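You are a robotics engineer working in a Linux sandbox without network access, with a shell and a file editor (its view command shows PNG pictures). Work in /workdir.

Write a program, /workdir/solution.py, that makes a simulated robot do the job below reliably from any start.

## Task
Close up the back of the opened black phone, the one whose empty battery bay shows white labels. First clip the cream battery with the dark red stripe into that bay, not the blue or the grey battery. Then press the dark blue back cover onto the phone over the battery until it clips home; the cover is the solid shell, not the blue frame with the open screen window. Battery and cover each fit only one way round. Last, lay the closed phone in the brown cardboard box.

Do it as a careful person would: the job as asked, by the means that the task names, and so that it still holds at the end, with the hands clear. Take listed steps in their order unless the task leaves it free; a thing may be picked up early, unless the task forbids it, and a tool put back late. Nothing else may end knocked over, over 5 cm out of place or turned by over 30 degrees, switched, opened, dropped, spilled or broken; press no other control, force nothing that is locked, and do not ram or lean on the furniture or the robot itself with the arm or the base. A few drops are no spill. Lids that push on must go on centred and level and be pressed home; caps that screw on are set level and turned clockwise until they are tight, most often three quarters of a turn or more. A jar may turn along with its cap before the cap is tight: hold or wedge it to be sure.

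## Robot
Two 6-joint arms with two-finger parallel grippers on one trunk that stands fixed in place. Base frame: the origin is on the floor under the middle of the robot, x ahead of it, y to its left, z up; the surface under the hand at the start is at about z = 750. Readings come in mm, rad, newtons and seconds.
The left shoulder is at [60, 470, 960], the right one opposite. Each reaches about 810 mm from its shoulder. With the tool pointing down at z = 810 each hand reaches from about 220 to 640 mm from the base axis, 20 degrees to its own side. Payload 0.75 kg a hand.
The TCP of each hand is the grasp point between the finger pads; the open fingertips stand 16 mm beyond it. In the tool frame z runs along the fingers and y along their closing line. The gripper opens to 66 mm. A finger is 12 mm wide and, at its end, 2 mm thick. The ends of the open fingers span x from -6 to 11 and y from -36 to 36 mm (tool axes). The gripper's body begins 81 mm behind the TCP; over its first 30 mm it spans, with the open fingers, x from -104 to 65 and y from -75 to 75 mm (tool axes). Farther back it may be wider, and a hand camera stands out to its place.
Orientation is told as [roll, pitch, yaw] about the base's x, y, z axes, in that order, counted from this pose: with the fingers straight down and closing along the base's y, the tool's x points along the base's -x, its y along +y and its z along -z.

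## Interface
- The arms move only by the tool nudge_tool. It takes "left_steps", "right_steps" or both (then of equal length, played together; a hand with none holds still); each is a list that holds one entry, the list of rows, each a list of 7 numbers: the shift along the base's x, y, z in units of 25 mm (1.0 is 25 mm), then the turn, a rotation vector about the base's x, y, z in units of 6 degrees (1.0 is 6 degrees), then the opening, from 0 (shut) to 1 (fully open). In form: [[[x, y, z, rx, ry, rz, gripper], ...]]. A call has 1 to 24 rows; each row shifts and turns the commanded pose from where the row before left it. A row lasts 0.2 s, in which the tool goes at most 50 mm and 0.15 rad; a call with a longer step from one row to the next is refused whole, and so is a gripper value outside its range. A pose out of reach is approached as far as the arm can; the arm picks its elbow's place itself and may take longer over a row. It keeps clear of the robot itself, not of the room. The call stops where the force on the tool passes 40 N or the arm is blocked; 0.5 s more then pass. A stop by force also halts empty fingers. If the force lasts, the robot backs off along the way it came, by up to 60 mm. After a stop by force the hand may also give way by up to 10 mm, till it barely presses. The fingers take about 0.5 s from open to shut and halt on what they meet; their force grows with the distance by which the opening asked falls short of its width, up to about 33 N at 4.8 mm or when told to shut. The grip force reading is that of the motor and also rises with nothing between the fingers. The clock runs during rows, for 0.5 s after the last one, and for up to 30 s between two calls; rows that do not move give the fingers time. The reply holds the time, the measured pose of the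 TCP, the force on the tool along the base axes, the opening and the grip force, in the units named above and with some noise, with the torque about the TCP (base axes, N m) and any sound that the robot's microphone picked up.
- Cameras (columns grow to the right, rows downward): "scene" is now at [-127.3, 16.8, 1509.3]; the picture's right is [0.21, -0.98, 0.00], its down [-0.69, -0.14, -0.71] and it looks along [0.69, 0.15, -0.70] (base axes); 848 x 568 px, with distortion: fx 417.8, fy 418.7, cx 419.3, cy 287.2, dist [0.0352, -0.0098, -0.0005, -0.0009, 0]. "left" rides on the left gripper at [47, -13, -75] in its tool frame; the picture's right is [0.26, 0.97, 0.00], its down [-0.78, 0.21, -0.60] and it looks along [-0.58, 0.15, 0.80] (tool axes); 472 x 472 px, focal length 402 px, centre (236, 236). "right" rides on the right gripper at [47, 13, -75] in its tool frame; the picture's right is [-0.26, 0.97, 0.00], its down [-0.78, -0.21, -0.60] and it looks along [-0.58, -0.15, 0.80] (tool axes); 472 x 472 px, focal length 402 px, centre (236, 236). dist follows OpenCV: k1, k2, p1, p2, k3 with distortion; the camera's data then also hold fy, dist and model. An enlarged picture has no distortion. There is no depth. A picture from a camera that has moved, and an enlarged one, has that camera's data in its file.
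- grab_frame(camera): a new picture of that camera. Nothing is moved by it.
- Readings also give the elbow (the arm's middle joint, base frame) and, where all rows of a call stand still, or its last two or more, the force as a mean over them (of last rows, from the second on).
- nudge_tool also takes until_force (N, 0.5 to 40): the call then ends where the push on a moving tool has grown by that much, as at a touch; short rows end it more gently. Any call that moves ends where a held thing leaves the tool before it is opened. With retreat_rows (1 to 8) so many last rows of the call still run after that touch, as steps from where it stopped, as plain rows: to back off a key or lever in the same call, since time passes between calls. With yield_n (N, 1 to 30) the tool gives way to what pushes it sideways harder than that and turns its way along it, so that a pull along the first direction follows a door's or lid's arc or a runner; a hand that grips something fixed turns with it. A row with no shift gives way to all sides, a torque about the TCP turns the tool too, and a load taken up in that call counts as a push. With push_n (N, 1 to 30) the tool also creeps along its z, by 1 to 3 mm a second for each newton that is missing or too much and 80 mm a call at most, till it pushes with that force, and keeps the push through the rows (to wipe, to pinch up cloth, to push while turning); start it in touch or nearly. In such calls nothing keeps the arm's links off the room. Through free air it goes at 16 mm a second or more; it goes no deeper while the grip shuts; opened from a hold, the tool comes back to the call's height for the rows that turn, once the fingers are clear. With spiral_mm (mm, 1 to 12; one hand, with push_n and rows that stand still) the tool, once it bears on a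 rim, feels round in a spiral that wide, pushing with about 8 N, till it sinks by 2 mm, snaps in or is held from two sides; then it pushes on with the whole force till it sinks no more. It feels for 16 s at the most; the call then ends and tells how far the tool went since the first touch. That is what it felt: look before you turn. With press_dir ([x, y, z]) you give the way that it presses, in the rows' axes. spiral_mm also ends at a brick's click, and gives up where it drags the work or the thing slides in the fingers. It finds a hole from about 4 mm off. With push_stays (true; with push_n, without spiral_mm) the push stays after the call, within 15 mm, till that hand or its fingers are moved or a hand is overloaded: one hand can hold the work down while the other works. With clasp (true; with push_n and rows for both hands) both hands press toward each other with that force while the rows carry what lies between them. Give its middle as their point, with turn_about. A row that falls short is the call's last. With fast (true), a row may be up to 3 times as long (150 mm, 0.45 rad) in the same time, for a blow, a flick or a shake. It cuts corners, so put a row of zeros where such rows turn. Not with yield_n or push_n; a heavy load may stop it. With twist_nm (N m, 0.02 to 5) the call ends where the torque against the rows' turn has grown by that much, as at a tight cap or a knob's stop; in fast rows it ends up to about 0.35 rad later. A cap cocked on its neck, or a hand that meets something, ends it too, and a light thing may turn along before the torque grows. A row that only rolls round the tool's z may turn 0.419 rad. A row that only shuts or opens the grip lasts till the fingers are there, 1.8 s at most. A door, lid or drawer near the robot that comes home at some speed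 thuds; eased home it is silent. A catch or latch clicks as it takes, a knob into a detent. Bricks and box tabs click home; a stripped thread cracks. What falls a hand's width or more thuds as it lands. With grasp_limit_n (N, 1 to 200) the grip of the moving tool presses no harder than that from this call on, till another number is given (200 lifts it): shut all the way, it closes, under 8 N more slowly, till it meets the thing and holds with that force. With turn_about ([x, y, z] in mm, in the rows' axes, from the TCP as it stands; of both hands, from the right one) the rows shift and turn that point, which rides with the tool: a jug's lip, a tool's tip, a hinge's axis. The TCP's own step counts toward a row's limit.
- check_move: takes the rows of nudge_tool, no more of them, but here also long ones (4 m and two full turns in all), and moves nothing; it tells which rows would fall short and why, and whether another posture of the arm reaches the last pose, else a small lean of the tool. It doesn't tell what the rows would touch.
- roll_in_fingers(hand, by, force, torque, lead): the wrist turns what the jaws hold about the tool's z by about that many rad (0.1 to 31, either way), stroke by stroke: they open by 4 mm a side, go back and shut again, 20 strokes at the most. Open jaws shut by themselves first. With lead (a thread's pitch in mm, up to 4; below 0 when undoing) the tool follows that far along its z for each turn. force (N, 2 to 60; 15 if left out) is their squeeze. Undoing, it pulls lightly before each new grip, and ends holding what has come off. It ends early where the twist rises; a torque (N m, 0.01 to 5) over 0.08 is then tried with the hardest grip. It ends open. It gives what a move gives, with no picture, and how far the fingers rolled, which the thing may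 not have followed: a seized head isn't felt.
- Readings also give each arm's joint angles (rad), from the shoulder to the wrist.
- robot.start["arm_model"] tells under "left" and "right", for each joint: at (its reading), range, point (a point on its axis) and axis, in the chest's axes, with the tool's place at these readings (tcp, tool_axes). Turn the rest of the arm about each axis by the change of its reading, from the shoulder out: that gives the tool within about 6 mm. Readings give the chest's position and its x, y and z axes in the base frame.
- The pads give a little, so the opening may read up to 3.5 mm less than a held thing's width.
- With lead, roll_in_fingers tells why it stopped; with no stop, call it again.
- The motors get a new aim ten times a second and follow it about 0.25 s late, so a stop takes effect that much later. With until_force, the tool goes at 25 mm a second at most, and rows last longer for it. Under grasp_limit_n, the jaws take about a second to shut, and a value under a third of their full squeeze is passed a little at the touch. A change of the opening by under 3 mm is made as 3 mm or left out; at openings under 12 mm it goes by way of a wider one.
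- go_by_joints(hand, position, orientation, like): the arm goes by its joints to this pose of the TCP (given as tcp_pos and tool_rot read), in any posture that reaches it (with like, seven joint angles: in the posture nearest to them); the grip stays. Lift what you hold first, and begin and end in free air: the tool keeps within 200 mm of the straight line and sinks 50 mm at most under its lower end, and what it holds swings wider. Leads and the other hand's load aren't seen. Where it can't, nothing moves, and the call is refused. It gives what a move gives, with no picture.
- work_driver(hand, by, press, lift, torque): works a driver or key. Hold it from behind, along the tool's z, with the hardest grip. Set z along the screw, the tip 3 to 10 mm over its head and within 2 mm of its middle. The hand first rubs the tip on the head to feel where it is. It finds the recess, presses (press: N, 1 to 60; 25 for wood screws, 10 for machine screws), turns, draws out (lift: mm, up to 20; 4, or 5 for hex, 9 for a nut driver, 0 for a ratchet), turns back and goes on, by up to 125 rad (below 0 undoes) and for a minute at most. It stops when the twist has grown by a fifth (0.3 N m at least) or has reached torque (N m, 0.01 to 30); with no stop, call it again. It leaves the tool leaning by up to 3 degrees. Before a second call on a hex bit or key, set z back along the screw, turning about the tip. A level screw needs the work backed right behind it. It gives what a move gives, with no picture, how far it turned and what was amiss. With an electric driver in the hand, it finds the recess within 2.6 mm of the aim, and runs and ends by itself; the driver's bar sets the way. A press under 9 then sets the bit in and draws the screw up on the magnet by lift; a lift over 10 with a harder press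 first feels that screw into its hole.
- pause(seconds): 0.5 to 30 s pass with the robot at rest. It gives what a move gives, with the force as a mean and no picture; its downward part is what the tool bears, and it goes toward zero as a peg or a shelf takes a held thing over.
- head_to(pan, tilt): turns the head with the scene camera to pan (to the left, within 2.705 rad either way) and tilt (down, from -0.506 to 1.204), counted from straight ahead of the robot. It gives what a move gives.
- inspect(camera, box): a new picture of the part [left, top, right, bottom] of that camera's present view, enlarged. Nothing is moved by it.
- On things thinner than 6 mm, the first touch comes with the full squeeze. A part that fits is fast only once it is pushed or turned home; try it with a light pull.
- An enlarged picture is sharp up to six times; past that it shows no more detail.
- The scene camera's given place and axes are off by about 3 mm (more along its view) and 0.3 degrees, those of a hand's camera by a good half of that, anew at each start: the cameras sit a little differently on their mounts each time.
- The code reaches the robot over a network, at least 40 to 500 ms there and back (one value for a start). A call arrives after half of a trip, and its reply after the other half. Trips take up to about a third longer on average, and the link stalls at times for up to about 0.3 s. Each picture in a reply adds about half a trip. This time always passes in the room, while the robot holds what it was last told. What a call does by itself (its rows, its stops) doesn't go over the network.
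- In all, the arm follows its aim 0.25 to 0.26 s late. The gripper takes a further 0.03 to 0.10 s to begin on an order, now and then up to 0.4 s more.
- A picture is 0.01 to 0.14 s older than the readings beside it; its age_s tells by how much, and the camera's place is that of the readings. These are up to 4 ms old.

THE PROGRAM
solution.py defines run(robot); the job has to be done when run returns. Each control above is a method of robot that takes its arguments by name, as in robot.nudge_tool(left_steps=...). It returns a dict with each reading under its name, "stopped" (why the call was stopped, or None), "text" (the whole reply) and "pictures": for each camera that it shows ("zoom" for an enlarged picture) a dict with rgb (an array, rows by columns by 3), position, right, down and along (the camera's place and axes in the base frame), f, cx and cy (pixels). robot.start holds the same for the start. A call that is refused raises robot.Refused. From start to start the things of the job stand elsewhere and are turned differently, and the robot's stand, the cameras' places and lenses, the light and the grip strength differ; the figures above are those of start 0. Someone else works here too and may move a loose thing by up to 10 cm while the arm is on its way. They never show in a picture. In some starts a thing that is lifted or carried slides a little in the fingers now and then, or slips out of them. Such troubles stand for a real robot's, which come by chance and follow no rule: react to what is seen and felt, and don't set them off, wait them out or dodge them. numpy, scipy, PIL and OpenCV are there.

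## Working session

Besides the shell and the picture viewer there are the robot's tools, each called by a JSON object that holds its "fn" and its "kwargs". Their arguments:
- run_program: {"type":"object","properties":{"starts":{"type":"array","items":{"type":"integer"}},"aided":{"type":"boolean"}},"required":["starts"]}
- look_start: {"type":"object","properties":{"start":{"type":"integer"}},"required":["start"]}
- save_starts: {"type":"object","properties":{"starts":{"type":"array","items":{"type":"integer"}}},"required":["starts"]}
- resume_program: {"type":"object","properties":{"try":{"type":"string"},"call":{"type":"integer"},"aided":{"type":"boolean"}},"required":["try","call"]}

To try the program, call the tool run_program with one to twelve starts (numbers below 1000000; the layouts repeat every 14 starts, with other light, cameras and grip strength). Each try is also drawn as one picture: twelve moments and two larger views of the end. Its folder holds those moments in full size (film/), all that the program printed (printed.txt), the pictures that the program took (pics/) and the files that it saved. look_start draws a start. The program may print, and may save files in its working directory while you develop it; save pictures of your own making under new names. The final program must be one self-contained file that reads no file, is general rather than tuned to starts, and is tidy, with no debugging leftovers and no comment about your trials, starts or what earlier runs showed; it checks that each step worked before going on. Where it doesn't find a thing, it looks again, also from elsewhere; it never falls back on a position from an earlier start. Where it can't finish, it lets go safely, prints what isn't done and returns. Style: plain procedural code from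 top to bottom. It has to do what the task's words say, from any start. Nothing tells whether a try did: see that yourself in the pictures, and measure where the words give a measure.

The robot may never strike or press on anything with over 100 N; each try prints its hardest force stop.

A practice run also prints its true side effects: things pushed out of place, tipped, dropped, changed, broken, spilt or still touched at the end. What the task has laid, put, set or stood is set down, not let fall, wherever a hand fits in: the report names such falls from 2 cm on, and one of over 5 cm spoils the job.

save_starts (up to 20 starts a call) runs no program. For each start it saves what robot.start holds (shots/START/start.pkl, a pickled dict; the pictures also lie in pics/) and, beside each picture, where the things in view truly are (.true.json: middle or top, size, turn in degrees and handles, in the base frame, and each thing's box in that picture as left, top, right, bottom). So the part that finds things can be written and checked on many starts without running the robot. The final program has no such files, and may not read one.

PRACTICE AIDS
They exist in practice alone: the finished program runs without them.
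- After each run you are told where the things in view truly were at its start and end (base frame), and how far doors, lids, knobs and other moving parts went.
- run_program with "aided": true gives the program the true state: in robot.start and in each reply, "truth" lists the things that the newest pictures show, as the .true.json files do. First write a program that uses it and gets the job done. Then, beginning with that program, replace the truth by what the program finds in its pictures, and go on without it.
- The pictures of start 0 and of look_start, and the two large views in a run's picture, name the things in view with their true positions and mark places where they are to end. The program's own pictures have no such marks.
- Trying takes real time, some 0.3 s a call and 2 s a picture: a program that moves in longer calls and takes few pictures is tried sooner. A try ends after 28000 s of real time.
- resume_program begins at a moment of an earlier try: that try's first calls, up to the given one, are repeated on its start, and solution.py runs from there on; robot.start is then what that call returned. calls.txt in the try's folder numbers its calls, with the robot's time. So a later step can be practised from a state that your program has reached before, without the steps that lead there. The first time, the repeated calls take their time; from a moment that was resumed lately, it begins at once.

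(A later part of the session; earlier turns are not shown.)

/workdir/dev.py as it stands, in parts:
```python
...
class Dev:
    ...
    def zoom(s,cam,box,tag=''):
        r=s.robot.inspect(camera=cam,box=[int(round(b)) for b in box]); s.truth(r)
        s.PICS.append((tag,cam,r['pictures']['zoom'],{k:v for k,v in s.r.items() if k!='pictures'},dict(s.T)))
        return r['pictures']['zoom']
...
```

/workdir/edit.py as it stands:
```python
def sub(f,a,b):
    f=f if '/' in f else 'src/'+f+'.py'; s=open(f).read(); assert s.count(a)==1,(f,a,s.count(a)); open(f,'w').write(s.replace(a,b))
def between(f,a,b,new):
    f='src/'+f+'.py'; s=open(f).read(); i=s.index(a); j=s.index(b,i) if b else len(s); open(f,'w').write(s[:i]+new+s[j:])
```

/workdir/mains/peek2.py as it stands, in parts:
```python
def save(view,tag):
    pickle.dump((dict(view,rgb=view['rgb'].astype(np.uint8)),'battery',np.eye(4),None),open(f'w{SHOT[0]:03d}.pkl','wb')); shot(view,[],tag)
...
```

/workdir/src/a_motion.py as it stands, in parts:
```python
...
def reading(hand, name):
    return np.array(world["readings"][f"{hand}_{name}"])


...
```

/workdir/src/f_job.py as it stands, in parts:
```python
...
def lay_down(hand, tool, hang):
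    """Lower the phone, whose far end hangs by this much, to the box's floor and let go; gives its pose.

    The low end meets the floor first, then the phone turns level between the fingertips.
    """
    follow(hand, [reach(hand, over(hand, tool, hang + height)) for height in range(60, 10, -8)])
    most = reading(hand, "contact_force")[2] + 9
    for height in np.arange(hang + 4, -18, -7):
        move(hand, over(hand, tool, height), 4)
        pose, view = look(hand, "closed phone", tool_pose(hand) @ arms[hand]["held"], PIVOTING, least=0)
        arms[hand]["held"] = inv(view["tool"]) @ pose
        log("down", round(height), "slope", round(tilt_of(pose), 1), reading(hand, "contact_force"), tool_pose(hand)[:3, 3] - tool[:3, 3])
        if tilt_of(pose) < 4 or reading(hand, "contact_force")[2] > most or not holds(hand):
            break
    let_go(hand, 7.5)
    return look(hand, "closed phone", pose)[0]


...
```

View /workdir/runs/071_start117/film.png

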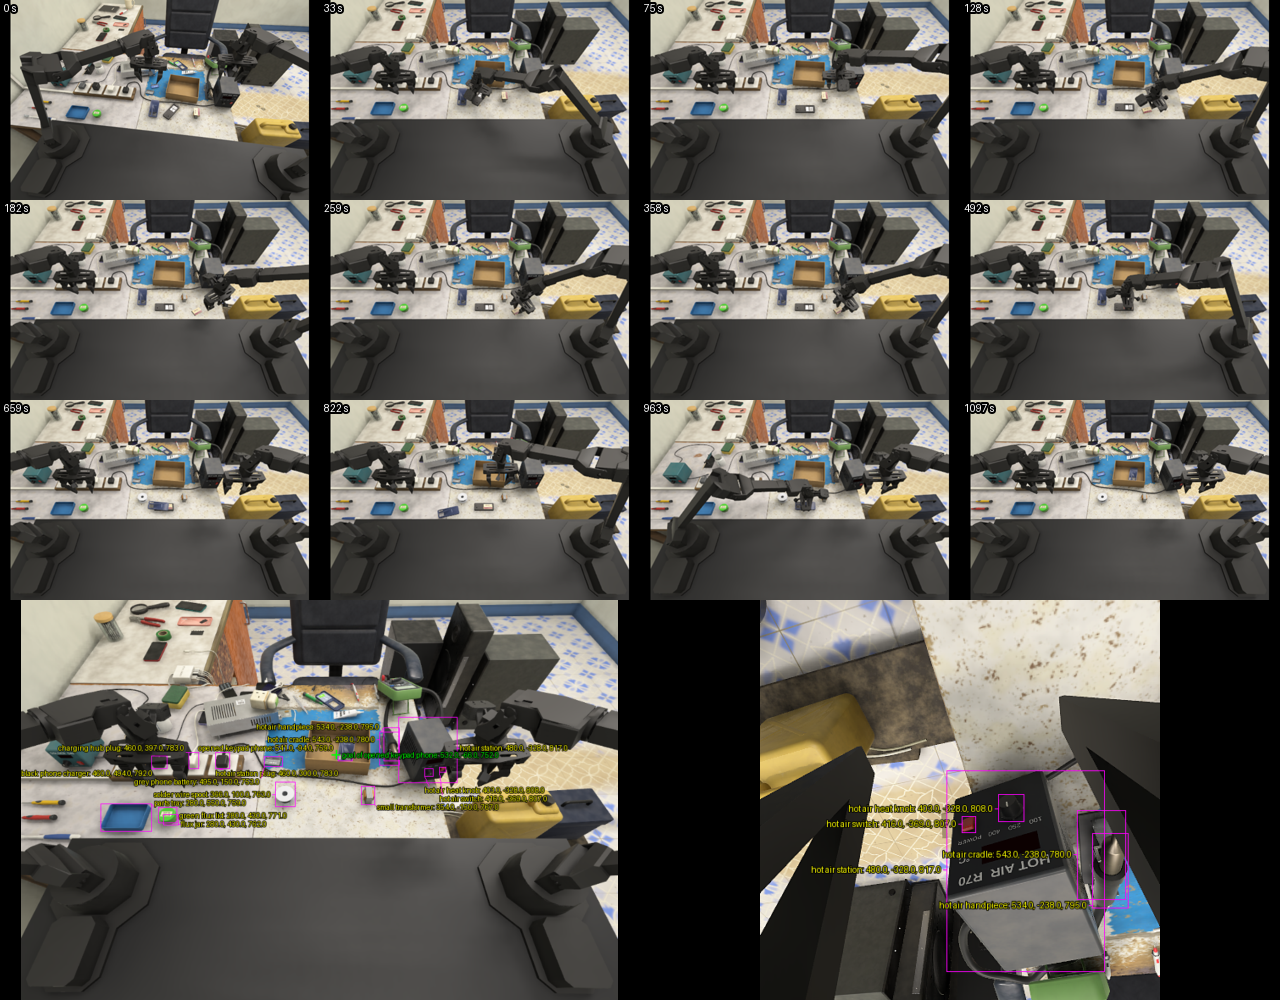

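```bash
cd /workdir && cat > /tmp/e.py <<'E'
from edit import *
sub('f_job','''    most = reading(hand, "contact_force")[2] + 9
''','')
sub('f_job','''[2] > most or''','''[2] > 11 or''')
E
PYTHONPATH=. python3 /tmp/e.py; cat src/c_room.py; python3 - <<'E'
from PIL import Image, ImageDraw
import glob
fs=sorted(glob.glob('/workdir/runs/071_start117/pics/*zoom.png'))
print(len(fs),[f.split('/')[-1][:3] for f in fs])
E
```

```text
# ---------------------------------------------------------------- what stands where

TRUNK = (shift(z=830), np.array([380.0, 1200, 830]))
# Points under the gripper's rail, block, camera and wrist.
GRIPPER_BODY = [[x, y, z]
                for x0, x1, half, z in ((-30, 30, 75, -81), (-104, -42, 27, -92), (42, 65, 26, -66), (-45, 45, 45, -190))
                for x in np.linspace(x0, x1, 6) for y in np.linspace(-half, half, half // 5)]


def remember(name, pose):
    """Keep a thing's place as a block (pose of its top, size); the box is kept as its four walls."""
    if name == "box":
        for side in (-1, 1):
            world["bodies"][f"box end {side}"] = (pose @ shift(x=97.5 * side), np.array([5.0, 170, 60]))
            world["bodies"][f"box side {side}"] = (pose @ shift(y=82.5 * side), np.array([200.0, 5, 60]))
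    else:
        world["bodies"][name.split()[-1]] = (pose, size_of(name))


def apart(pose, place):
    """How far two places are apart. Along its line of sight the head camera judges badly, so that part counts less."""
    gap, ray = (place - pose)[:3, 3], (pose - world["head"]["pose"])[:3, 3]
    return norm(gap - 0.6 * ray * (gap @ ray) / (ray @ ray))


def remember_stand(name, pose):
    """A part that lies level well above the bench has something under it."""
    known, top = world["bodies"].get(f"{name} stand"), level(pose) @ shift(z=-size_of(name)[2])
    raised = name in PARTS and lowest(name, pose) > BENCH + 20 and tilt_of(pose) < 6
    if raised and (not known or apart(known[0], top) < 18):
        world["bodies"][f"{name} stand"] = (top, np.array(PARTS[name]["stand"]))


def forget(name):
    world["bodies"].pop(name.split()[-1], None)


def bodies_but(*names):
    return [body for name, body in world["bodies"].items() if name not in names]


def lowest(name, pose):
    return apply(pose, corners_of(size_of(name)))[:, 2].min()


def upper_face(name, pose):
    """The frame of the face that is uppermost, in the thing's own frame."""
    return np.eye(4) if pose[2, 2] > 0 else shift(z=-size_of(name)[2]) @ turn(x=180)


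def bodies_round(name, pose):
    """All but the thing itself and the stand that it lies on."""
    own = name.split()[-1]
    return bodies_but(own, f"{own} stand") if lowest(name, pose) > BENCH + 20 else bodies_but(own)


def column(name):
    """The space over and under a thing, as a block."""
    pose, size = world["bodies"][name]
    return shift(z=100) @ level(pose), size + [0, 0, 200]


def clearance(points, bodies):
    """The least distance of the points (the last but one axis) from these bodies; below 0 inside one.

    A body is a block, or a drum if it is as long as it is wide.
    """
    least = np.full(np.shape(points)[:-2], 1000.0)
    for pose, size in bodies:
        offsets = abs(apply(inv(pose), points) + [0, 0, size[2] / 2])
        if size[0] == size[1]:
            offsets[..., 0], offsets[..., 1] = np.hypot(offsets[..., 0], offsets[..., 1]), 0
        beyond = offsets - size / 2
        distances = norm(np.maximum(beyond, 0), axis=-1) + np.minimum(beyond.max(axis=-1), 0)
        least = np.minimum(least, distances.min(axis=-1))
    return least


def outline(name):
    """Points round the lower edge of a thing."""
    length, width, height = size_of(name)
    return rim(-length / 2, length / 2, -width / 2, width / 2, 3, -height, 9)[:, :3]


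def gripper_points(opening):
    """Points on the fingers and the gripper's body, in the tool's frame."""
    return np.array([[x, side * (opening / 2 + thickness), 16.4 - up] for up in range(0, 80, 10) for side in (-1, 1)
                     for x in (-1.7 - 0.37 * up, 3.2, 8.1 + 0.3 * up) for thickness in (0, 2.5 + 0.455 * up)] + GRIPPER_BODY)


def overhang(tool):
    """How far the gripper's body reaches out low over the back of the bench, where the tall things stand on the right."""
    x, y, z = apply(tool, GRIPPER_BODY).T
    return max(0.0, x[z < BENCH + np.where(y < -100, 150, 65)].max(initial=0) - 380)
35 ['010', '011', '012', '013', '014', '046', '047', '124', '157', '189', '219', '256', '301', '337', '344', '402', '403', '441', '447', '448', '450', '498', '505', '506', '508', '542', '549', '551', '552', '562', '624', '625', '643', '644', '662']
```

```bash
cd /workdir && python3 - <<'E'
from PIL import Image, ImageDraw
import glob
ns=['012','046','124','157','189','219','256','301','337','402','441','643']
out=Image.new('RGB',(1600,810))
for i,n in enumerate(ns):
    im=Image.open(f'/workdir/runs/071_start117/pics/{n}_zoom.png').convert('RGB').resize((400,270),Image.LANCZOS); ImageDraw.Draw(im).text((3,3),n,fill='yellow')
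    out.paste(im,(400*(i%4),270*(i//4)))
out.save('tmp/m.png')
E
```

```text
(no output)
```

View /workdir/tmp/m.png

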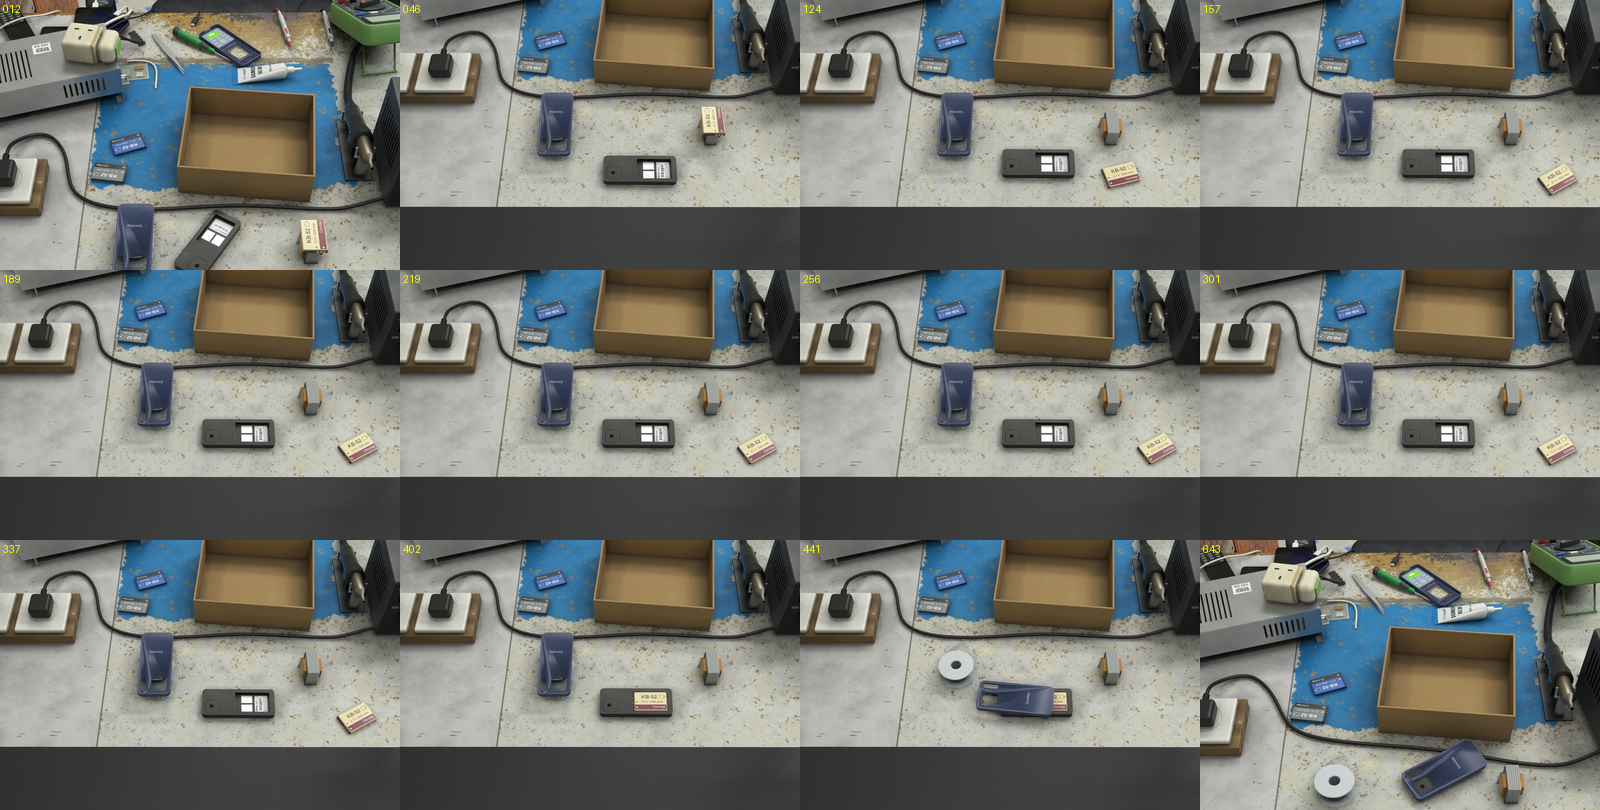

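```bash
cd /workdir && sed -n '1,258p' src/f_job.py
```

```text
# ---------------------------------------------------------------- the job

WORK_PLACE = shift(280, -30, BENCH) @ turn(z=-90)
BOX_DEPTH = 6.5
# (cost, x, y, yaw) from its free place: where a part that lies face down leaves the leaning gripper room to turn it over.
TURNING_PLACES = [(abs(x - 15) + abs(y) / 3 + abs(abs(yaw) - 90), x, y, yaw)
                  for x in (5, 15, 25) for y in (-20, 0, 20) for yaw in (-102, -90, -78, 78, 90, 102)]
# fits: 1 goes into the phone, -1 goes over it. tilt: roll and pitch while a corner is tucked in, with dip to go.
PARTS = {
    "battery": {"phone": "phone", "home": BATTERY_HOME, "fits": 1, "hand": "right", "turned": True,
                "depth": 2.8, "tolerance": (3, 2.5, 0.9), "tilt": (10, 11), "dip": 2.5, "stand": (58, 38, 45),
                "stops": ((-14, -8, 30), (-9, -5.5, 18), (-6, -4, 10)),
                "strokes": ((-3, -3, 0), (-3, 1.5, 0), (1.5, 1.5, 0)),
                "aside": shift(275, -165, BENCH) @ turn(z=-60)},
    "cover": {"phone": "loaded phone", "home": COVER_HOME, "fits": -1, "hand": "left", "turned": False,
              "depth": 5.0, "tolerance": (4, 3, 1.3), "tilt": (8, 3.2), "dip": 0.8, "stand": (60, 60, 45),
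              "stops": ((-100, -9, 32), (-40, -8, 19), (-9, -7, 11)),
              "strokes": ((-4.5, -4, 0), (4, -4, 0), (4.5, 3, 0), (7.5, 3.5, 0)),
              "aside": shift(270, 170, BENCH) @ turn(z=-75)},
}


def room_at(name, place, but=None):
    """How much room a thing and the open fingers round it would have at place, with one other thing left out."""
    points = np.vstack([outline(name), apply(grip_at(0, 6), gripper_points(FULL_OPEN))])
    return clearance(apply(place, points), bodies_but(name.split()[-1], but))


def free_place(name):
    """A place on the bench with room round it, near the one that suits the thing best."""
    part = PARTS.get(name.split()[-1])
    best = shift(z=size_of(name)[2]) @ (part["aside"] if part else WORK_PLACE)
    xs, ys = (range(-10, 31, 5), range(-50, 91, 5)) if part else (range(-10, 11, 5), range(-10, 31, 5))
    places = [shift(x, y) @ best for x in xs for y in ys]
    return max(places, key=lambda place: min(room_at(name, place), 25) - 0.2 * norm(place[:3, 3] - best[:3, 3]))


def lay_out(name, pose, place):
    """Carry a thing to place with the same face up; tells whether a grip was found for that."""
    part = PARTS.get(name, {"depth": 6, "hand": "right", "tolerance": (5, 3, 2)})
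    choice = choose_grip(name, pose, place, part["depth"], (part["hand"], other(part["hand"])), (False, True))
    if choice:
        log("lay out", name, choice[0], desc(place), choice[1][:3, 3])
        pick_up(choice[0], model_for(name, pose), pose, choice[1], part["tolerance"])
        set_down(choice[0], place)
        remember(name, place)
    return bool(choice)


def plan_turning(name, pose):
    """The hand, the grip and the tool's poses that lay a part face up in a free place, or None."""
    rest = free_place(name)
    places = [shift(x, y) @ rest @ turn(z=yaw)
              for x in (0, 12, 25, 40) for y in (0, -20, 20, -40, 40) for yaw in range(-180, 180, 15)]
    places = sorted((place for place in places if room_at(name, place) > 5),
                    key=lambda place: norm(gap_between(place, rest) * [1, 1, 0, 0, 0, 30]))
    best = None
    for (hand, grip, quarter, lean), place in itertools.product(edge_grips(name, pose)[:8], places):
        tools = swing_down(name, hand, grip, quarter, lean, place)
        if len(tools) >= 5:
            return hand, grip, tools
        if len(tools) > len(best[2] if best else []):
            best = hand, grip, tools
    return best


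def turn_face_up(name, pose):
    """Take a part that leans, stands or lies face down and lay it face up; tells whether a way was found for that."""
    plan = plan_turning(name, pose)
    if plan:
        hand, grip, tools = plan
        log("swing", hand, desc(grip), desc(tools[0] @ inv(grip)), len(tools))
        pick_up(hand, model_for(name, pose), pose, grip, (3.5, 3, 1.3))
        travel(hand, shift(z=14) @ tools[0])
        for tool in tools:
            move(hand, tool, 4)
        let_go(hand)
    return bool(plan)


def put_in_free_place(name, pose):
    """Move a thing to, or at least toward, where it lies face up and the hands and the head camera get at it well."""
    place = free_place(name)
    if (pose[2, 2] > 0 and lay_out(name, pose, place)) or (name in PARTS and turn_face_up(name, pose)):
        return
    for x, y, yaw in ranked(TURNING_PLACES, 5)[:12] if pose[2, 2] < -0.85 else ():
        flat = placed(place[:3, 3] + [x, y, 0], turn(z=yaw))
        face_down = flat @ upper_face(name, pose)
        if room_at(name, flat) > 5 and plan_turning(name, face_down) and lay_out(name, pose, face_down):
            return
    push_clear(model_for(name, pose), pose)


def tuck_poses(hand, name, phone):
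    """Poses of a leaning part in the phone's frame: on its way down, with one corner dipped in, and drawn to both walls.

    The strokes lead away from the shoulder, as the way down does.
    """
    part = PARTS[name]
    ways = np.where(outward(hand, phone) @ phone[:2, :2] < 0, -1, 1)
    sides = ways * part["fits"]
    corner = size_of(name) * [*sides / 2, -1]
    tilt = turn(y=sides[0] * part["tilt"][1]) @ turn(x=-sides[1] * part["tilt"][0])
    return [part["home"] @ shift(*corner + [x * ways[0], y * ways[1], z + part["dip"]]) @ tilt @ shift(*-corner)
            for x, y, z in part["stops"] + part["strokes"]]


def rehearse(hand, name, phone, poses, grip):
    """Go the way down to the phone with the empty hand; gives the phone's pose as seen from each stop."""
    model = PARTS[name]["phone"]
    phone = sight(hand, model, phone, before(hand, phone @ poses[0] @ grip, 15), size_of(model)[1] + 15)
    sightings = []
    for pose in poses[:3]:
        move(hand, phone @ pose @ grip, 5)
        phone, _ = look(hand, model, phone, STEADY if sightings else NEAR_BY)
        sightings.append(phone)
    remember("phone", phone)
    return sightings


def tuck_in(hand, name, poses, sightings):
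    """Put the held part in its place on the phone and let go."""
    arm, model = arms[hand], PARTS[name]["phone"]
    travel(hand, sightings[0] @ poses[0] @ inv(arm["held"]))
    in_hand(hand)
    seen, _ = look(hand, model, sightings[0], ON_BENCH, 25, (name, arm["held"]))
    log("moved", desc(inv(sightings[0]) @ seen))
    moved = seen @ inv(sightings[0]) if norm(seen[:2, 3] - sightings[0][:2, 3]) > 2 else np.eye(4)
    for pose, sighting in zip(poses[1:3], sightings[1:]):
        move(hand, moved @ sighting @ pose @ inv(arm["held"]), 5)
        in_hand(hand)
        seen, _ = look(hand, "plain phone", moved @ sighting, KNOWN, held=(name, arm["held"]), least=0)
        moved = seen @ inv(sighting)
        log("moved", desc(inv(sighting) @ seen))
    phone = moved @ sightings[-1]
    remember("phone", phone)
    ways, ahead = np.sign(poses[-1] - poses[3])[:2, 3], np.zeros(2)
    for pose in poses[3:]:
        glide(hand, phone @ shift(*ahead) @ pose @ inv(arm["held"]))
        ahead = ways * np.maximum(0, ways * (inv(phone) @ tool_pose(hand) @ arm["held"] - pose)[:2, 3])
        log(off_plan(hand, name, phone, pose))
    let_go(hand)


def get_ready(name):
    """Shift the phone and a part until the part can be fitted from where both lie.

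    Gives the part's pose, and the grip to take it with, or None if it lies in its place on the phone already.
    """
    part, slack = PARTS[name], 0
    for rounds in range(6):
        if rounds > 1:
            world["setbacks"] += 1
        pose = find(name)
        if at_phone(name, pose, 1):
            if at_home(name, pose):
                return pose, None
        elif tilt_of(pose) < 8:
            phone = find(part["phone"])
            if not (at_phone(name, pose, 1) or at_work_place(phone, name, slack)):
                put_in_free_place(part["phone"], phone)
                slack += 7
                continue
            home = phone @ part["home"]
            choice = choose_grip(name, pose, home, part["depth"], [part["hand"]], [part["turned"]], (0, -0.12, 0.12))
            if choice and not at_phone(name, pose, 1):
                return pose, choice[1]
        put_in_free_place(name, pose)
    raise Trouble(f"the {name} and the phone still lie awkwardly")


def at_work_place(phone, name, slack):
    """Whether both hands can work on the phone where it lies, once the part is lifted.

    slack (mm) allows for the head camera seeing the phone somewhat off the place where a hand has just laid it.
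    """
    offset = gap_between(phone, WORK_PLACE @ shift(-10))
    room = min(4, room_at("phone", free_place("phone"), name) - 8 - slack / 2)
    return np.all(abs(offset[:2]) < np.add([18, 28], slack)) and norm(offset[3:]) < 0.2 and room_at("phone", phone, name) > room


def seat_battery(guess):
    """Look at the battery on the phone; gives its pose, and whether it lies in the bay."""
    hand = PARTS["battery"]["hand"]
    move(hand, before(hand, level(guess) @ grip_at(0, 0, turned=True), 30), 12)
    battery, view = look(hand, "battery", guess, span=14)
    note_phone(view, "battery", battery)
    seat = inv(world["bodies"]["phone"][0] @ BATTERY_HOME) @ battery
    log("SEAT battery", desc(seat), truth("battery"))
    sideways, upward = (5, 9) if world["snaps"] else (2.2, 5)
    return battery, norm(seat[:2, 3]) < sideways and abs(seat[2, 3]) < upward and tilt_of(seat) < 12


def seat_cover(cover):
    """Look at the cover on the phone, and push it toward an edge that rides on the phone until it drops over.

    Gives its pose, and whether it lies level.
    """
    hand, phone = PARTS["cover"]["hand"], world["bodies"]["phone"][0]
    limit = 7 if world["snaps"] else 3.5
    for pushes in range(4):
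        set_opening(hand, FULL_OPEN)
        move(hand, before(hand, level(cover) @ grip_at(-30, 0), 45), 12)
        cover, _ = look(hand, "cover", cover, span=14)
        seat = inv(phone @ COVER_HOME) @ cover
        rises = seat[2, :2] * size_of("cover")[:2] + [1.8, 0]   # until it is pressed, the windows' end stands higher
        log("SEAT cover", desc(seat), rises, truth("cover"))
        uphill = np.sign(rises) * (abs(rises) == abs(rises).max())
        start = level(cover) @ shift(*-uphill * (size_of("cover")[:2] / 2 + [10, 14])) @ grip_at(0, 8)
        reached = within_reach(hand, (start, before(hand, start, 25)), 0)
        if abs(rises).max() < limit or tilt_of(seat) > 12 or pushes == 3 or not reached:
            break
        shove(hand, start, 12 * level(cover)[:3, :2] @ uphill)
    remember("phone", placed(cover[:3, 3] - COVER_HOME[:3, 3], phone))
    return cover, abs(rises).max() < limit + 1


def press_home(name, pose):
    """Press on a part that lies in its place on the phone until it is heard to clip in."""
    hand = PARTS[name]["hand"]
    set_opening(hand, 14)
    for x in size_of(name)[0] * np.array([0, 0.28, -0.2]):
        grip = grip_at(x, 0, PARTS[name]["turned"])
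        move(hand, before(hand, pose @ grip, 18), 10)
        move(hand, before(hand, pose @ grip, 2), 5)
        press(hand, 26)
        rise(hand, 20, 8)
        if world["snaps"]:
            break
    set_opening(hand, FULL_OPEN)


def fit_part(name, seat):
    """Lay a part on the phone unless it lies there already, and clip it in; if it lies wrongly, take it off again."""
    part = PARTS[name]
    hand = part["hand"]
    pose, grip = get_ready(name)
    if grip is None:
        hover(hand, before(hand, level(pose) @ grip_at(0, 0, part["turned"]), 50))
    else:
        poses = tuck_poses(hand, name, world["bodies"]["phone"][0])
        sightings = rehearse(hand, name, world["bodies"]["phone"][0], poses, grip)
        pick_up(hand, name, pose, grip, part["tolerance"])
        tuck_in(hand, name, poses, sightings)
        pose = world["bodies"]["phone"][0] @ part["home"]
    keep(name + "_tucked")
    pose, seated = seat(pose)
    if seated and not world["snaps"]:
        press_home(name, level(pose))
        pose, seated = seat(pose)
    if not (seated and world["snaps"]):
        put_in_free_place(name, pose)
        raise Trouble(f"the {name} did not clip in")
    forget(name)
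```

```bash
cd /workdir && python3 - <<'E'
from PIL import Image, ImageDraw
import glob, json
fs=[f for f in sorted(glob.glob('/workdir/runs/071_start117/pics/*.png')) if 436<=int(f.split('/')[-1][:3])<=566]
print(len(fs))
out=Image.new('RGB',(1600,200*((len(fs)+7)//8)))
for i,f in enumerate(fs):
    im=Image.open(f).convert('RGB'); im.thumbnail((200,200)); j=json.load(open(f[:-3]+'json')); p=j.get('position') or j.get('camera',{}).get('position')
    ImageDraw.Draw(im).text((3,3),f.split('/')[-1][:5]+' '+(str([int(v) for v in p]) if 'zoom' not in f else ''),fill='red')
    out.paste(im,(200*(i%8),200*(i//8)))
out.save('tmp/m.png')
E
```

```text
38
```

View /workdir/tmp/m.png

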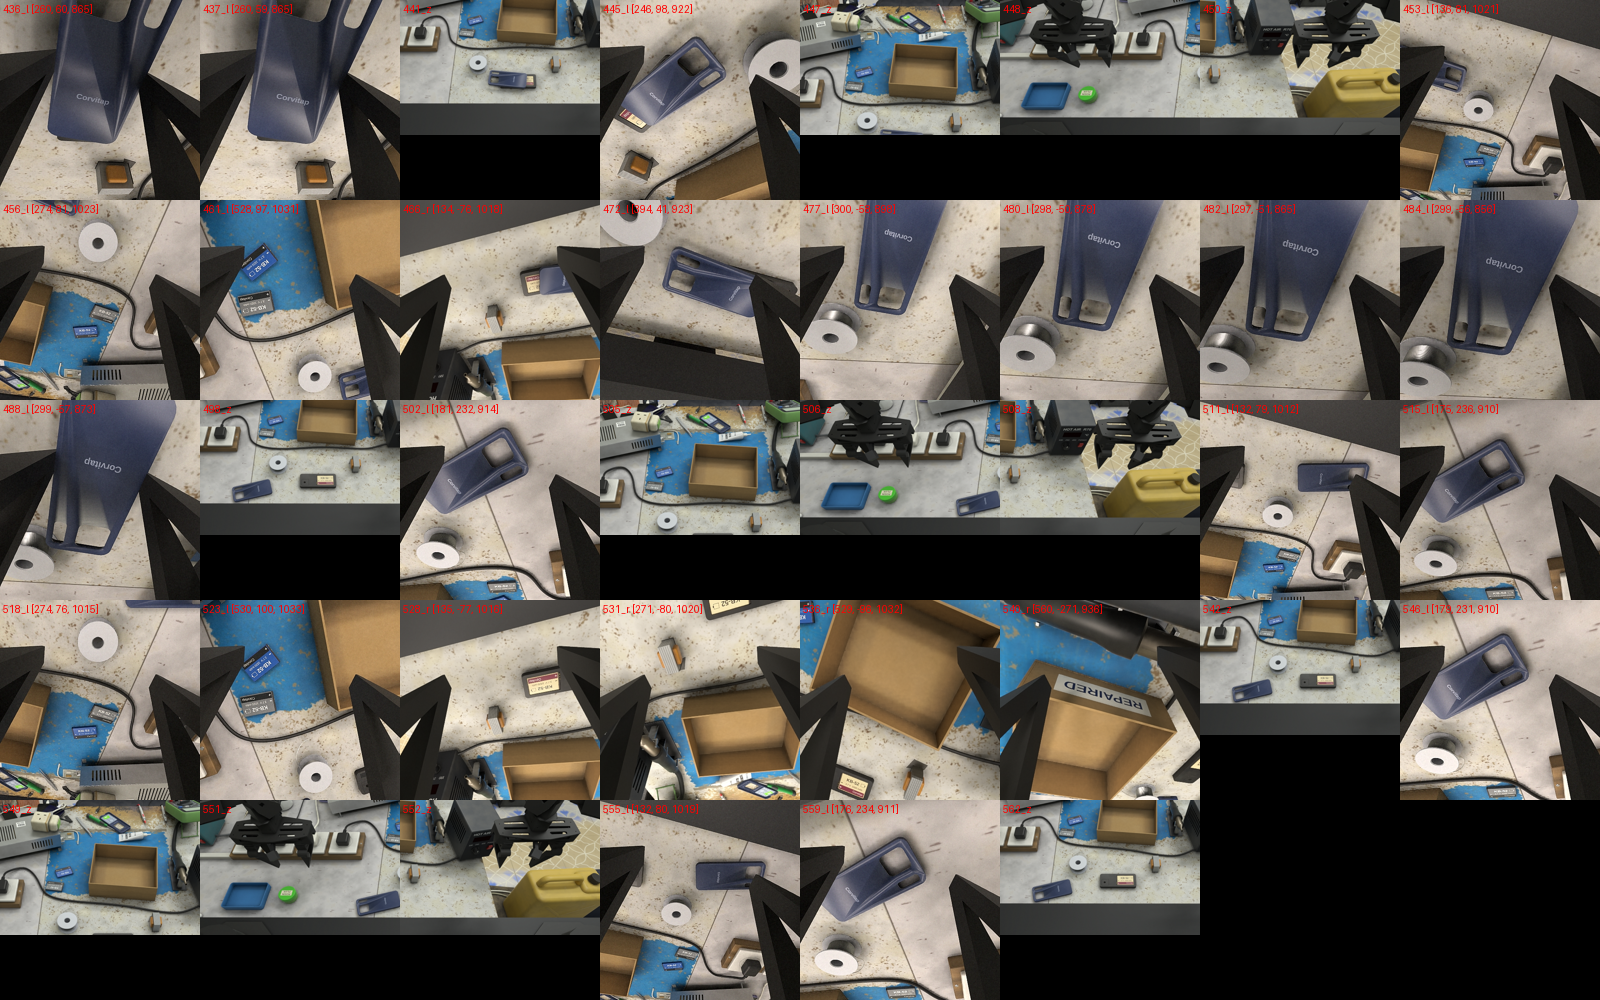

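```bash
cd /workdir && cat src/d_seeing.py; cat runs/071_start117/pics/502_left.json | head -40 | tr -d '\n ' | cut -c1-600; echo; sed -n 1,40p t_col.py
```

```text
# ---------------------------------------------------------------- finding things

FAR_OFF = [30, 30, 30, 6, 6, 10]
NEAR_BY = [10, 10, 8, 4, 4, 8]
ON_BENCH = [8, 8, 0.7, 0.4, 0.4, 6]
STEADY = [4, 4, 2, 0.4, 0.4, 1.5]
KNOWN = [1.5, 1.5, 1.5, 0.5, 0.5, 0.7]
BY_SIDES = [6, 0.4, 4, 0.8, 8, 0.5]
BY_ENDS = [0.4, 6, 4, 8, 0.8, 0.5]
PIVOTING = [4, 0.02, 3, 0.03, 10, 0.03]
NEAR_AREA = (np.array([350.0, 20.0]), np.array([140.0, 250.0]))
FAR_AREA = (np.array([580.0, 0.0]), np.array([170.0, 250.0]))
SIDE_AREAS = [(np.array([400.0, 380.0 * side]), np.array([200.0, 150.0])) for side in (1, -1)]
TIPPED = [turn(), *(turn(x=angle) for angle in (15, -15, 30, -30)), *(turn(y=angle) for angle in (12, -12, 25, -25))]
TUMBLED = [*(turn(x=angle) for angle in (180, 90, 60, 120, 30, 150)), *(turn(y=angle) for angle in (90, -90, 60, -60, 35, -35))]
ATTITUDES = {"box": [turn()], "tumbled battery": TUMBLED, "cover": TIPPED + [turn(x=180), turn(x=55), turn(x=-55)]}


def merit_of(shares):
    return np.average(list(shares.values()), weights=[1 + (part == "body") for part in shares])


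def head_view(corners):
    """An enlarged picture from the head camera that takes in these points."""
    pixels = project(world["head"], corners)
    limit = np.array(world["head"]["rgb"].shape[1::-1])
    box = np.r_[np.clip(pixels.min(axis=0), 0, limit - 20), np.clip(pixels.max(axis=0), 20, limit)]
    picture = call("inspect", camera="scene", box=[int(edge) for edge in box])["pictures"]["zoom"]
    return view_of(picture, camera_pose(picture))


def area_view(area):
    """An enlarged picture of an area (middle, half size) of the bench."""
    middle, half = area
    return head_view([[*(middle + (half + 30) * [x, y]), z] for x in (-1, 1) for y in (-1, 1) for z in (BENCH, BENCH + 50)])


def hide_arm(view, hand):
    """Mark the part of a head camera's picture that the arm and its load cover."""
    tool, elbow = tool_pose(hand), reading(hand, "elbow")
    cube = 45 * np.array(list(itertools.product((-1, 1), repeat=3)))
    wrist = apply(tool, [0, 0, -200])
    hide(view, np.vstack([apply(tool, gripper_points(FULL_OPEN)), wrist + cube]))
    hide(view, np.vstack([wrist + cube, elbow + cube]))
    if arms[hand]["load"]:
        hide(view, apply(tool @ arms[hand]["held"], corners_of(size_of(arms[hand]["load"]), 6)))


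def hide_box(view, name):
    """The view with the box's walls marked, unless it is the box that is sought."""
    for body, (pose, size) in world["bodies"].items():
        if body.startswith("box") and name != "box":
            hide(view, apply(pose, corners_of(size, 2)))
    return view


def hide_thing(view, name, pose):
    hide(view, apply(pose, corners_of(size_of(name), 1.0)))


def hand_view(hand):
    """A picture from the hand's camera, placed by the corrected pose of the tool, with the fingers masked."""
    arm = arms[hand]
    picture = call("grab_frame", camera=hand)["pictures"][hand]
    tool = camera_pose(picture) @ inv(arm["given mount"])
    tool = placed(tool[:3, 3], arm["skew"] @ tool)
    view = view_of(picture, tool @ arm["mount"])
    view["tool"] = tool
    for side in (-1, 1):
        hide(view, apply(tool, finger_corners(side, reading(hand, "opening"), 0.8)))
    return view


def calibrate(hand):
    """Find where the camera really sits on the hand from how it sees the open fingers."""
    arm = arms[hand]
    view = view_of(call("grab_frame", camera=hand)["pictures"][hand], arm["given mount"])
    fits = [fit(view, "open fingers", shift(z=depth), [3, 3, 3, 0.05, 0.05, 0.05], (5, 4, 3, 2, 1.2, 0.8, 0.5))
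            for depth in (0, -3, 3)]
    fingers, shares = max(fits, key=lambda entry: merit_of(entry[1]))
    arm["mount"] = inv(fingers) @ arm["given mount"]
    log("calibrated", hand, merit_of(shares))
    return merit_of(shares) > 0.85


def colour_at(view, pose, xs, ys, zs=(0, 0)):
    spots = apply(pose, [list(itertools.product(*(np.linspace(*span, 7) for span in (xs, ys, zs))))])
    return np.median(sample(view["rgb"], project(view, spots))[0], axis=0) + 1


def has_colours(view, name, pose):
    """Tell the cream battery with its red stripe and the blue cover from things of like shape."""
    if name == "battery":
        cream, stripe = colour_at(view, pose, (-18, 24), (-4, 15)), colour_at(view, pose, (-20, 24), (-14, -8))
        return cream[0] >= cream[2] and stripe[0] - stripe[1] > 12 + abs(cream[0] - cream[1])
    if name == "tumbled battery":
        cream = colour_at(view, pose, (-18, 24), (-15, 15), (-4, -1))
        return 1.1 < cream[0] / cream[2] < 1.7 and cream[0] < 1.25 * cream[1] and cream[1] > 0.75 * np.median(view["rgb"])
    if name in ("cover", "closed phone"):
        shell = colour_at(view, pose, (-20, 50), (-20, 20))
        return shell[2] > 1.25 * shell[0]
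    return True


def spot(view, name, area):
    """The pose of a thing that lies in the area, level or not, or None."""
    big = name == "box"
    middle = np.array([*area[0], BENCH + (60 if big else 22)])
    best, best_merit = None, 0.68
    for attitude in ATTITUDES.get(name, TIPPED):
        for guess in search(view, name, middle, area[1], np.arange(0, 360, 4), 4 if big else 2, 4, attitude):
            pose, shares = fit(view, name, guess, [10, 10, 4, 3, 3, 10] if big else FAR_OFF,
                               (10, 6, 4, 3, 2) if big else (4, 3, 2, 1.2, 0.8, 0.8))
            if merit_of(shares) > best_merit and BENCH - 35 < pose[2, 3] < BENCH + 80 and has_colours(view, name, pose):
                best, best_merit = pose, merit_of(shares)
                note(view, name, pose, shares)
        if best_merit > 0.8:
            break
    return best


def locate(view, name, guess, loose, span):
    """The best fit of a thing in a hand's picture, from the guess, a search span mm round it, and shaken starts."""
    guesses = [guess]
    for up in (0, -9, 9) if span else ():
        guesses += search(view, name, guess[:3, 3] + [0, 0, up], (span, span), np.arange(-15, 16, 3), 1.5, 2,
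                          placed([0, 0, 0], guess))
    fits = [(*fit(view, name, start, loose, (5, 4, 3, 2, 1.2, 0.8, 0.5)), start) for start in guesses]
    pose, shares, guess = max(fits, key=lambda entry: merit_of(entry[1]))
    ray = (pose[:3, 3] - view["pose"][:3, 3]) / norm(pose[:3, 3] - view["pose"][:3, 3])
    for shake in np.random.default_rng(0).normal(size=(24, 7)):
        if merit_of(shares) > 0.97:
            break
        jolt = shake[:6] * np.minimum(loose, 3) / 2
        start = shift(*ray * shake[6] * min(loose[2], 3)) @ pose @ shift(*jolt[:3]) @ turn(*jolt[3:])
        rival = fit(view, name, guess, loose, (2.5, 1.8, 1.2, 0.8, 0.5), start)
        if merit_of(rival[1]) > merit_of(shares) + 0.02:
            pose, shares = rival
    return pose, shares


def look(hand, name, guess, loose=NEAR_BY, span=0, held=None, least=0.6):
    """Where the hand's camera sees a thing, and the view; held is the name and grip of what blocks the view."""
    view = hand_view(hand)
    if held:
        hide_thing(view, held[0], view["tool"] @ held[1])
    pose, shares = locate(view, name, guess, loose, span)
    note(view, name, pose, shares, (guess, loose, span))
    if merit_of(shares) < least:
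        raise Trouble(f"the {name} is not where the {hand} hand expects it")
    return pose, view


def note_phone(view, name, pose):
    """Bring the phone's place up to date from a view in which a part lies on or beside it."""
    hide_thing(view, name, pose)
    phone, shares = locate(view, "plain phone", world["bodies"]["phone"][0], [10, 10, 3, 1, 1, 8], 15)
    note(view, "plain phone", phone, shares)
    if merit_of(shares) > 0.5:
        remember("phone", phone)


def note_spool(view):
    """Bring the place of the light spool that the cover lay on up to date, if the view shows it."""
    stand, size = world["bodies"]["cover stand"]
    fits = [fit(view, "spool", guess, [10, 10, 4, 1, 1, 1], (4, 3, 2, 1.2, 0.8))
            for guess in search(view, "spool", stand[:3, 3], (70, 70), [0], 2, 5)]
    spool, shares = max(fits, key=lambda entry: merit_of(entry[1]))
    note(view, "spool", spool, shares)
    if merit_of(shares) > 0.8:
        world["bodies"]["cover stand"] = (level(spool), size)


def model_for(name, pose):
    return "tumbled battery" if name == "battery" and tilt_of(pose) > 35 else name


def learn_skew(hand, view, seen, lying):
    """Correct the tool's orientation so that a thing seen in the view lies as it is known to; gives its new pose."""
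    change = shift(*view["tool"][:3, 3]) @ placed([0, 0, 0], lying @ inv(seen)) @ shift(*-view["tool"][:3, 3])
    arms[hand]["skew"] = placed([0, 0, 0], change) @ arms[hand]["skew"]
    return change @ seen
{"position":[181.8,232.1,914.6],"right":[0.2899,0.9567,-0.0279],"down":[0.77,-0.2158,0.6004],"along":[0.5684,-0.1955,-0.7992],"f":401.8,"cx":236.0,"cy":236.0,"age_s":0.1}

from lib import *
import re
ims=[]
for d in sorted(glob.glob('runs/038*'))+['runs/043_start7']:
    fs=sorted(glob.glob(d+'/pics/*zoom.png')); out=[]
    pic=loadpic(fs[0]); v=view_of(pic,camera_pose(pic))
    L=[l for l in open(d+'/out.txt') if re.match(r'\s+\[\d+\] #\d+ battery',l)]
    v0,n,p,a=loadview(d,int(re.match(r'\s+\[(\d+)\]',L[0]).group(1)))
    c,s=colour_at(v0,p,(-18,24),(-4,15)),colour_at(v0,p,(-20,24),(-14,-8)); out.append(('cream',c.round(),s.round()))
    pic=loadpic(fs[4]); v=view_of(pic,camera_pose(pic))
    for nm,off,yaw in (('grey',(145,300),82),('blue',(205,275),110)):
        g=shift(p[0,3]+off[0],p[1,3]+off[1],756)@turn(z=yaw)
        q,s_=locate(v,'battery',g,FAR_OFF,15)
        out.append((nm,round(merit_of(s_),2),colour_at(v,q,(-18,24),(-4,15)).round(),colour_at(v,q,(-20,24),(-14,-8)).round()))
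    print(re.sub(r'array|np.float64|, dtype=float32|[(),.\']','',str(out)))
```

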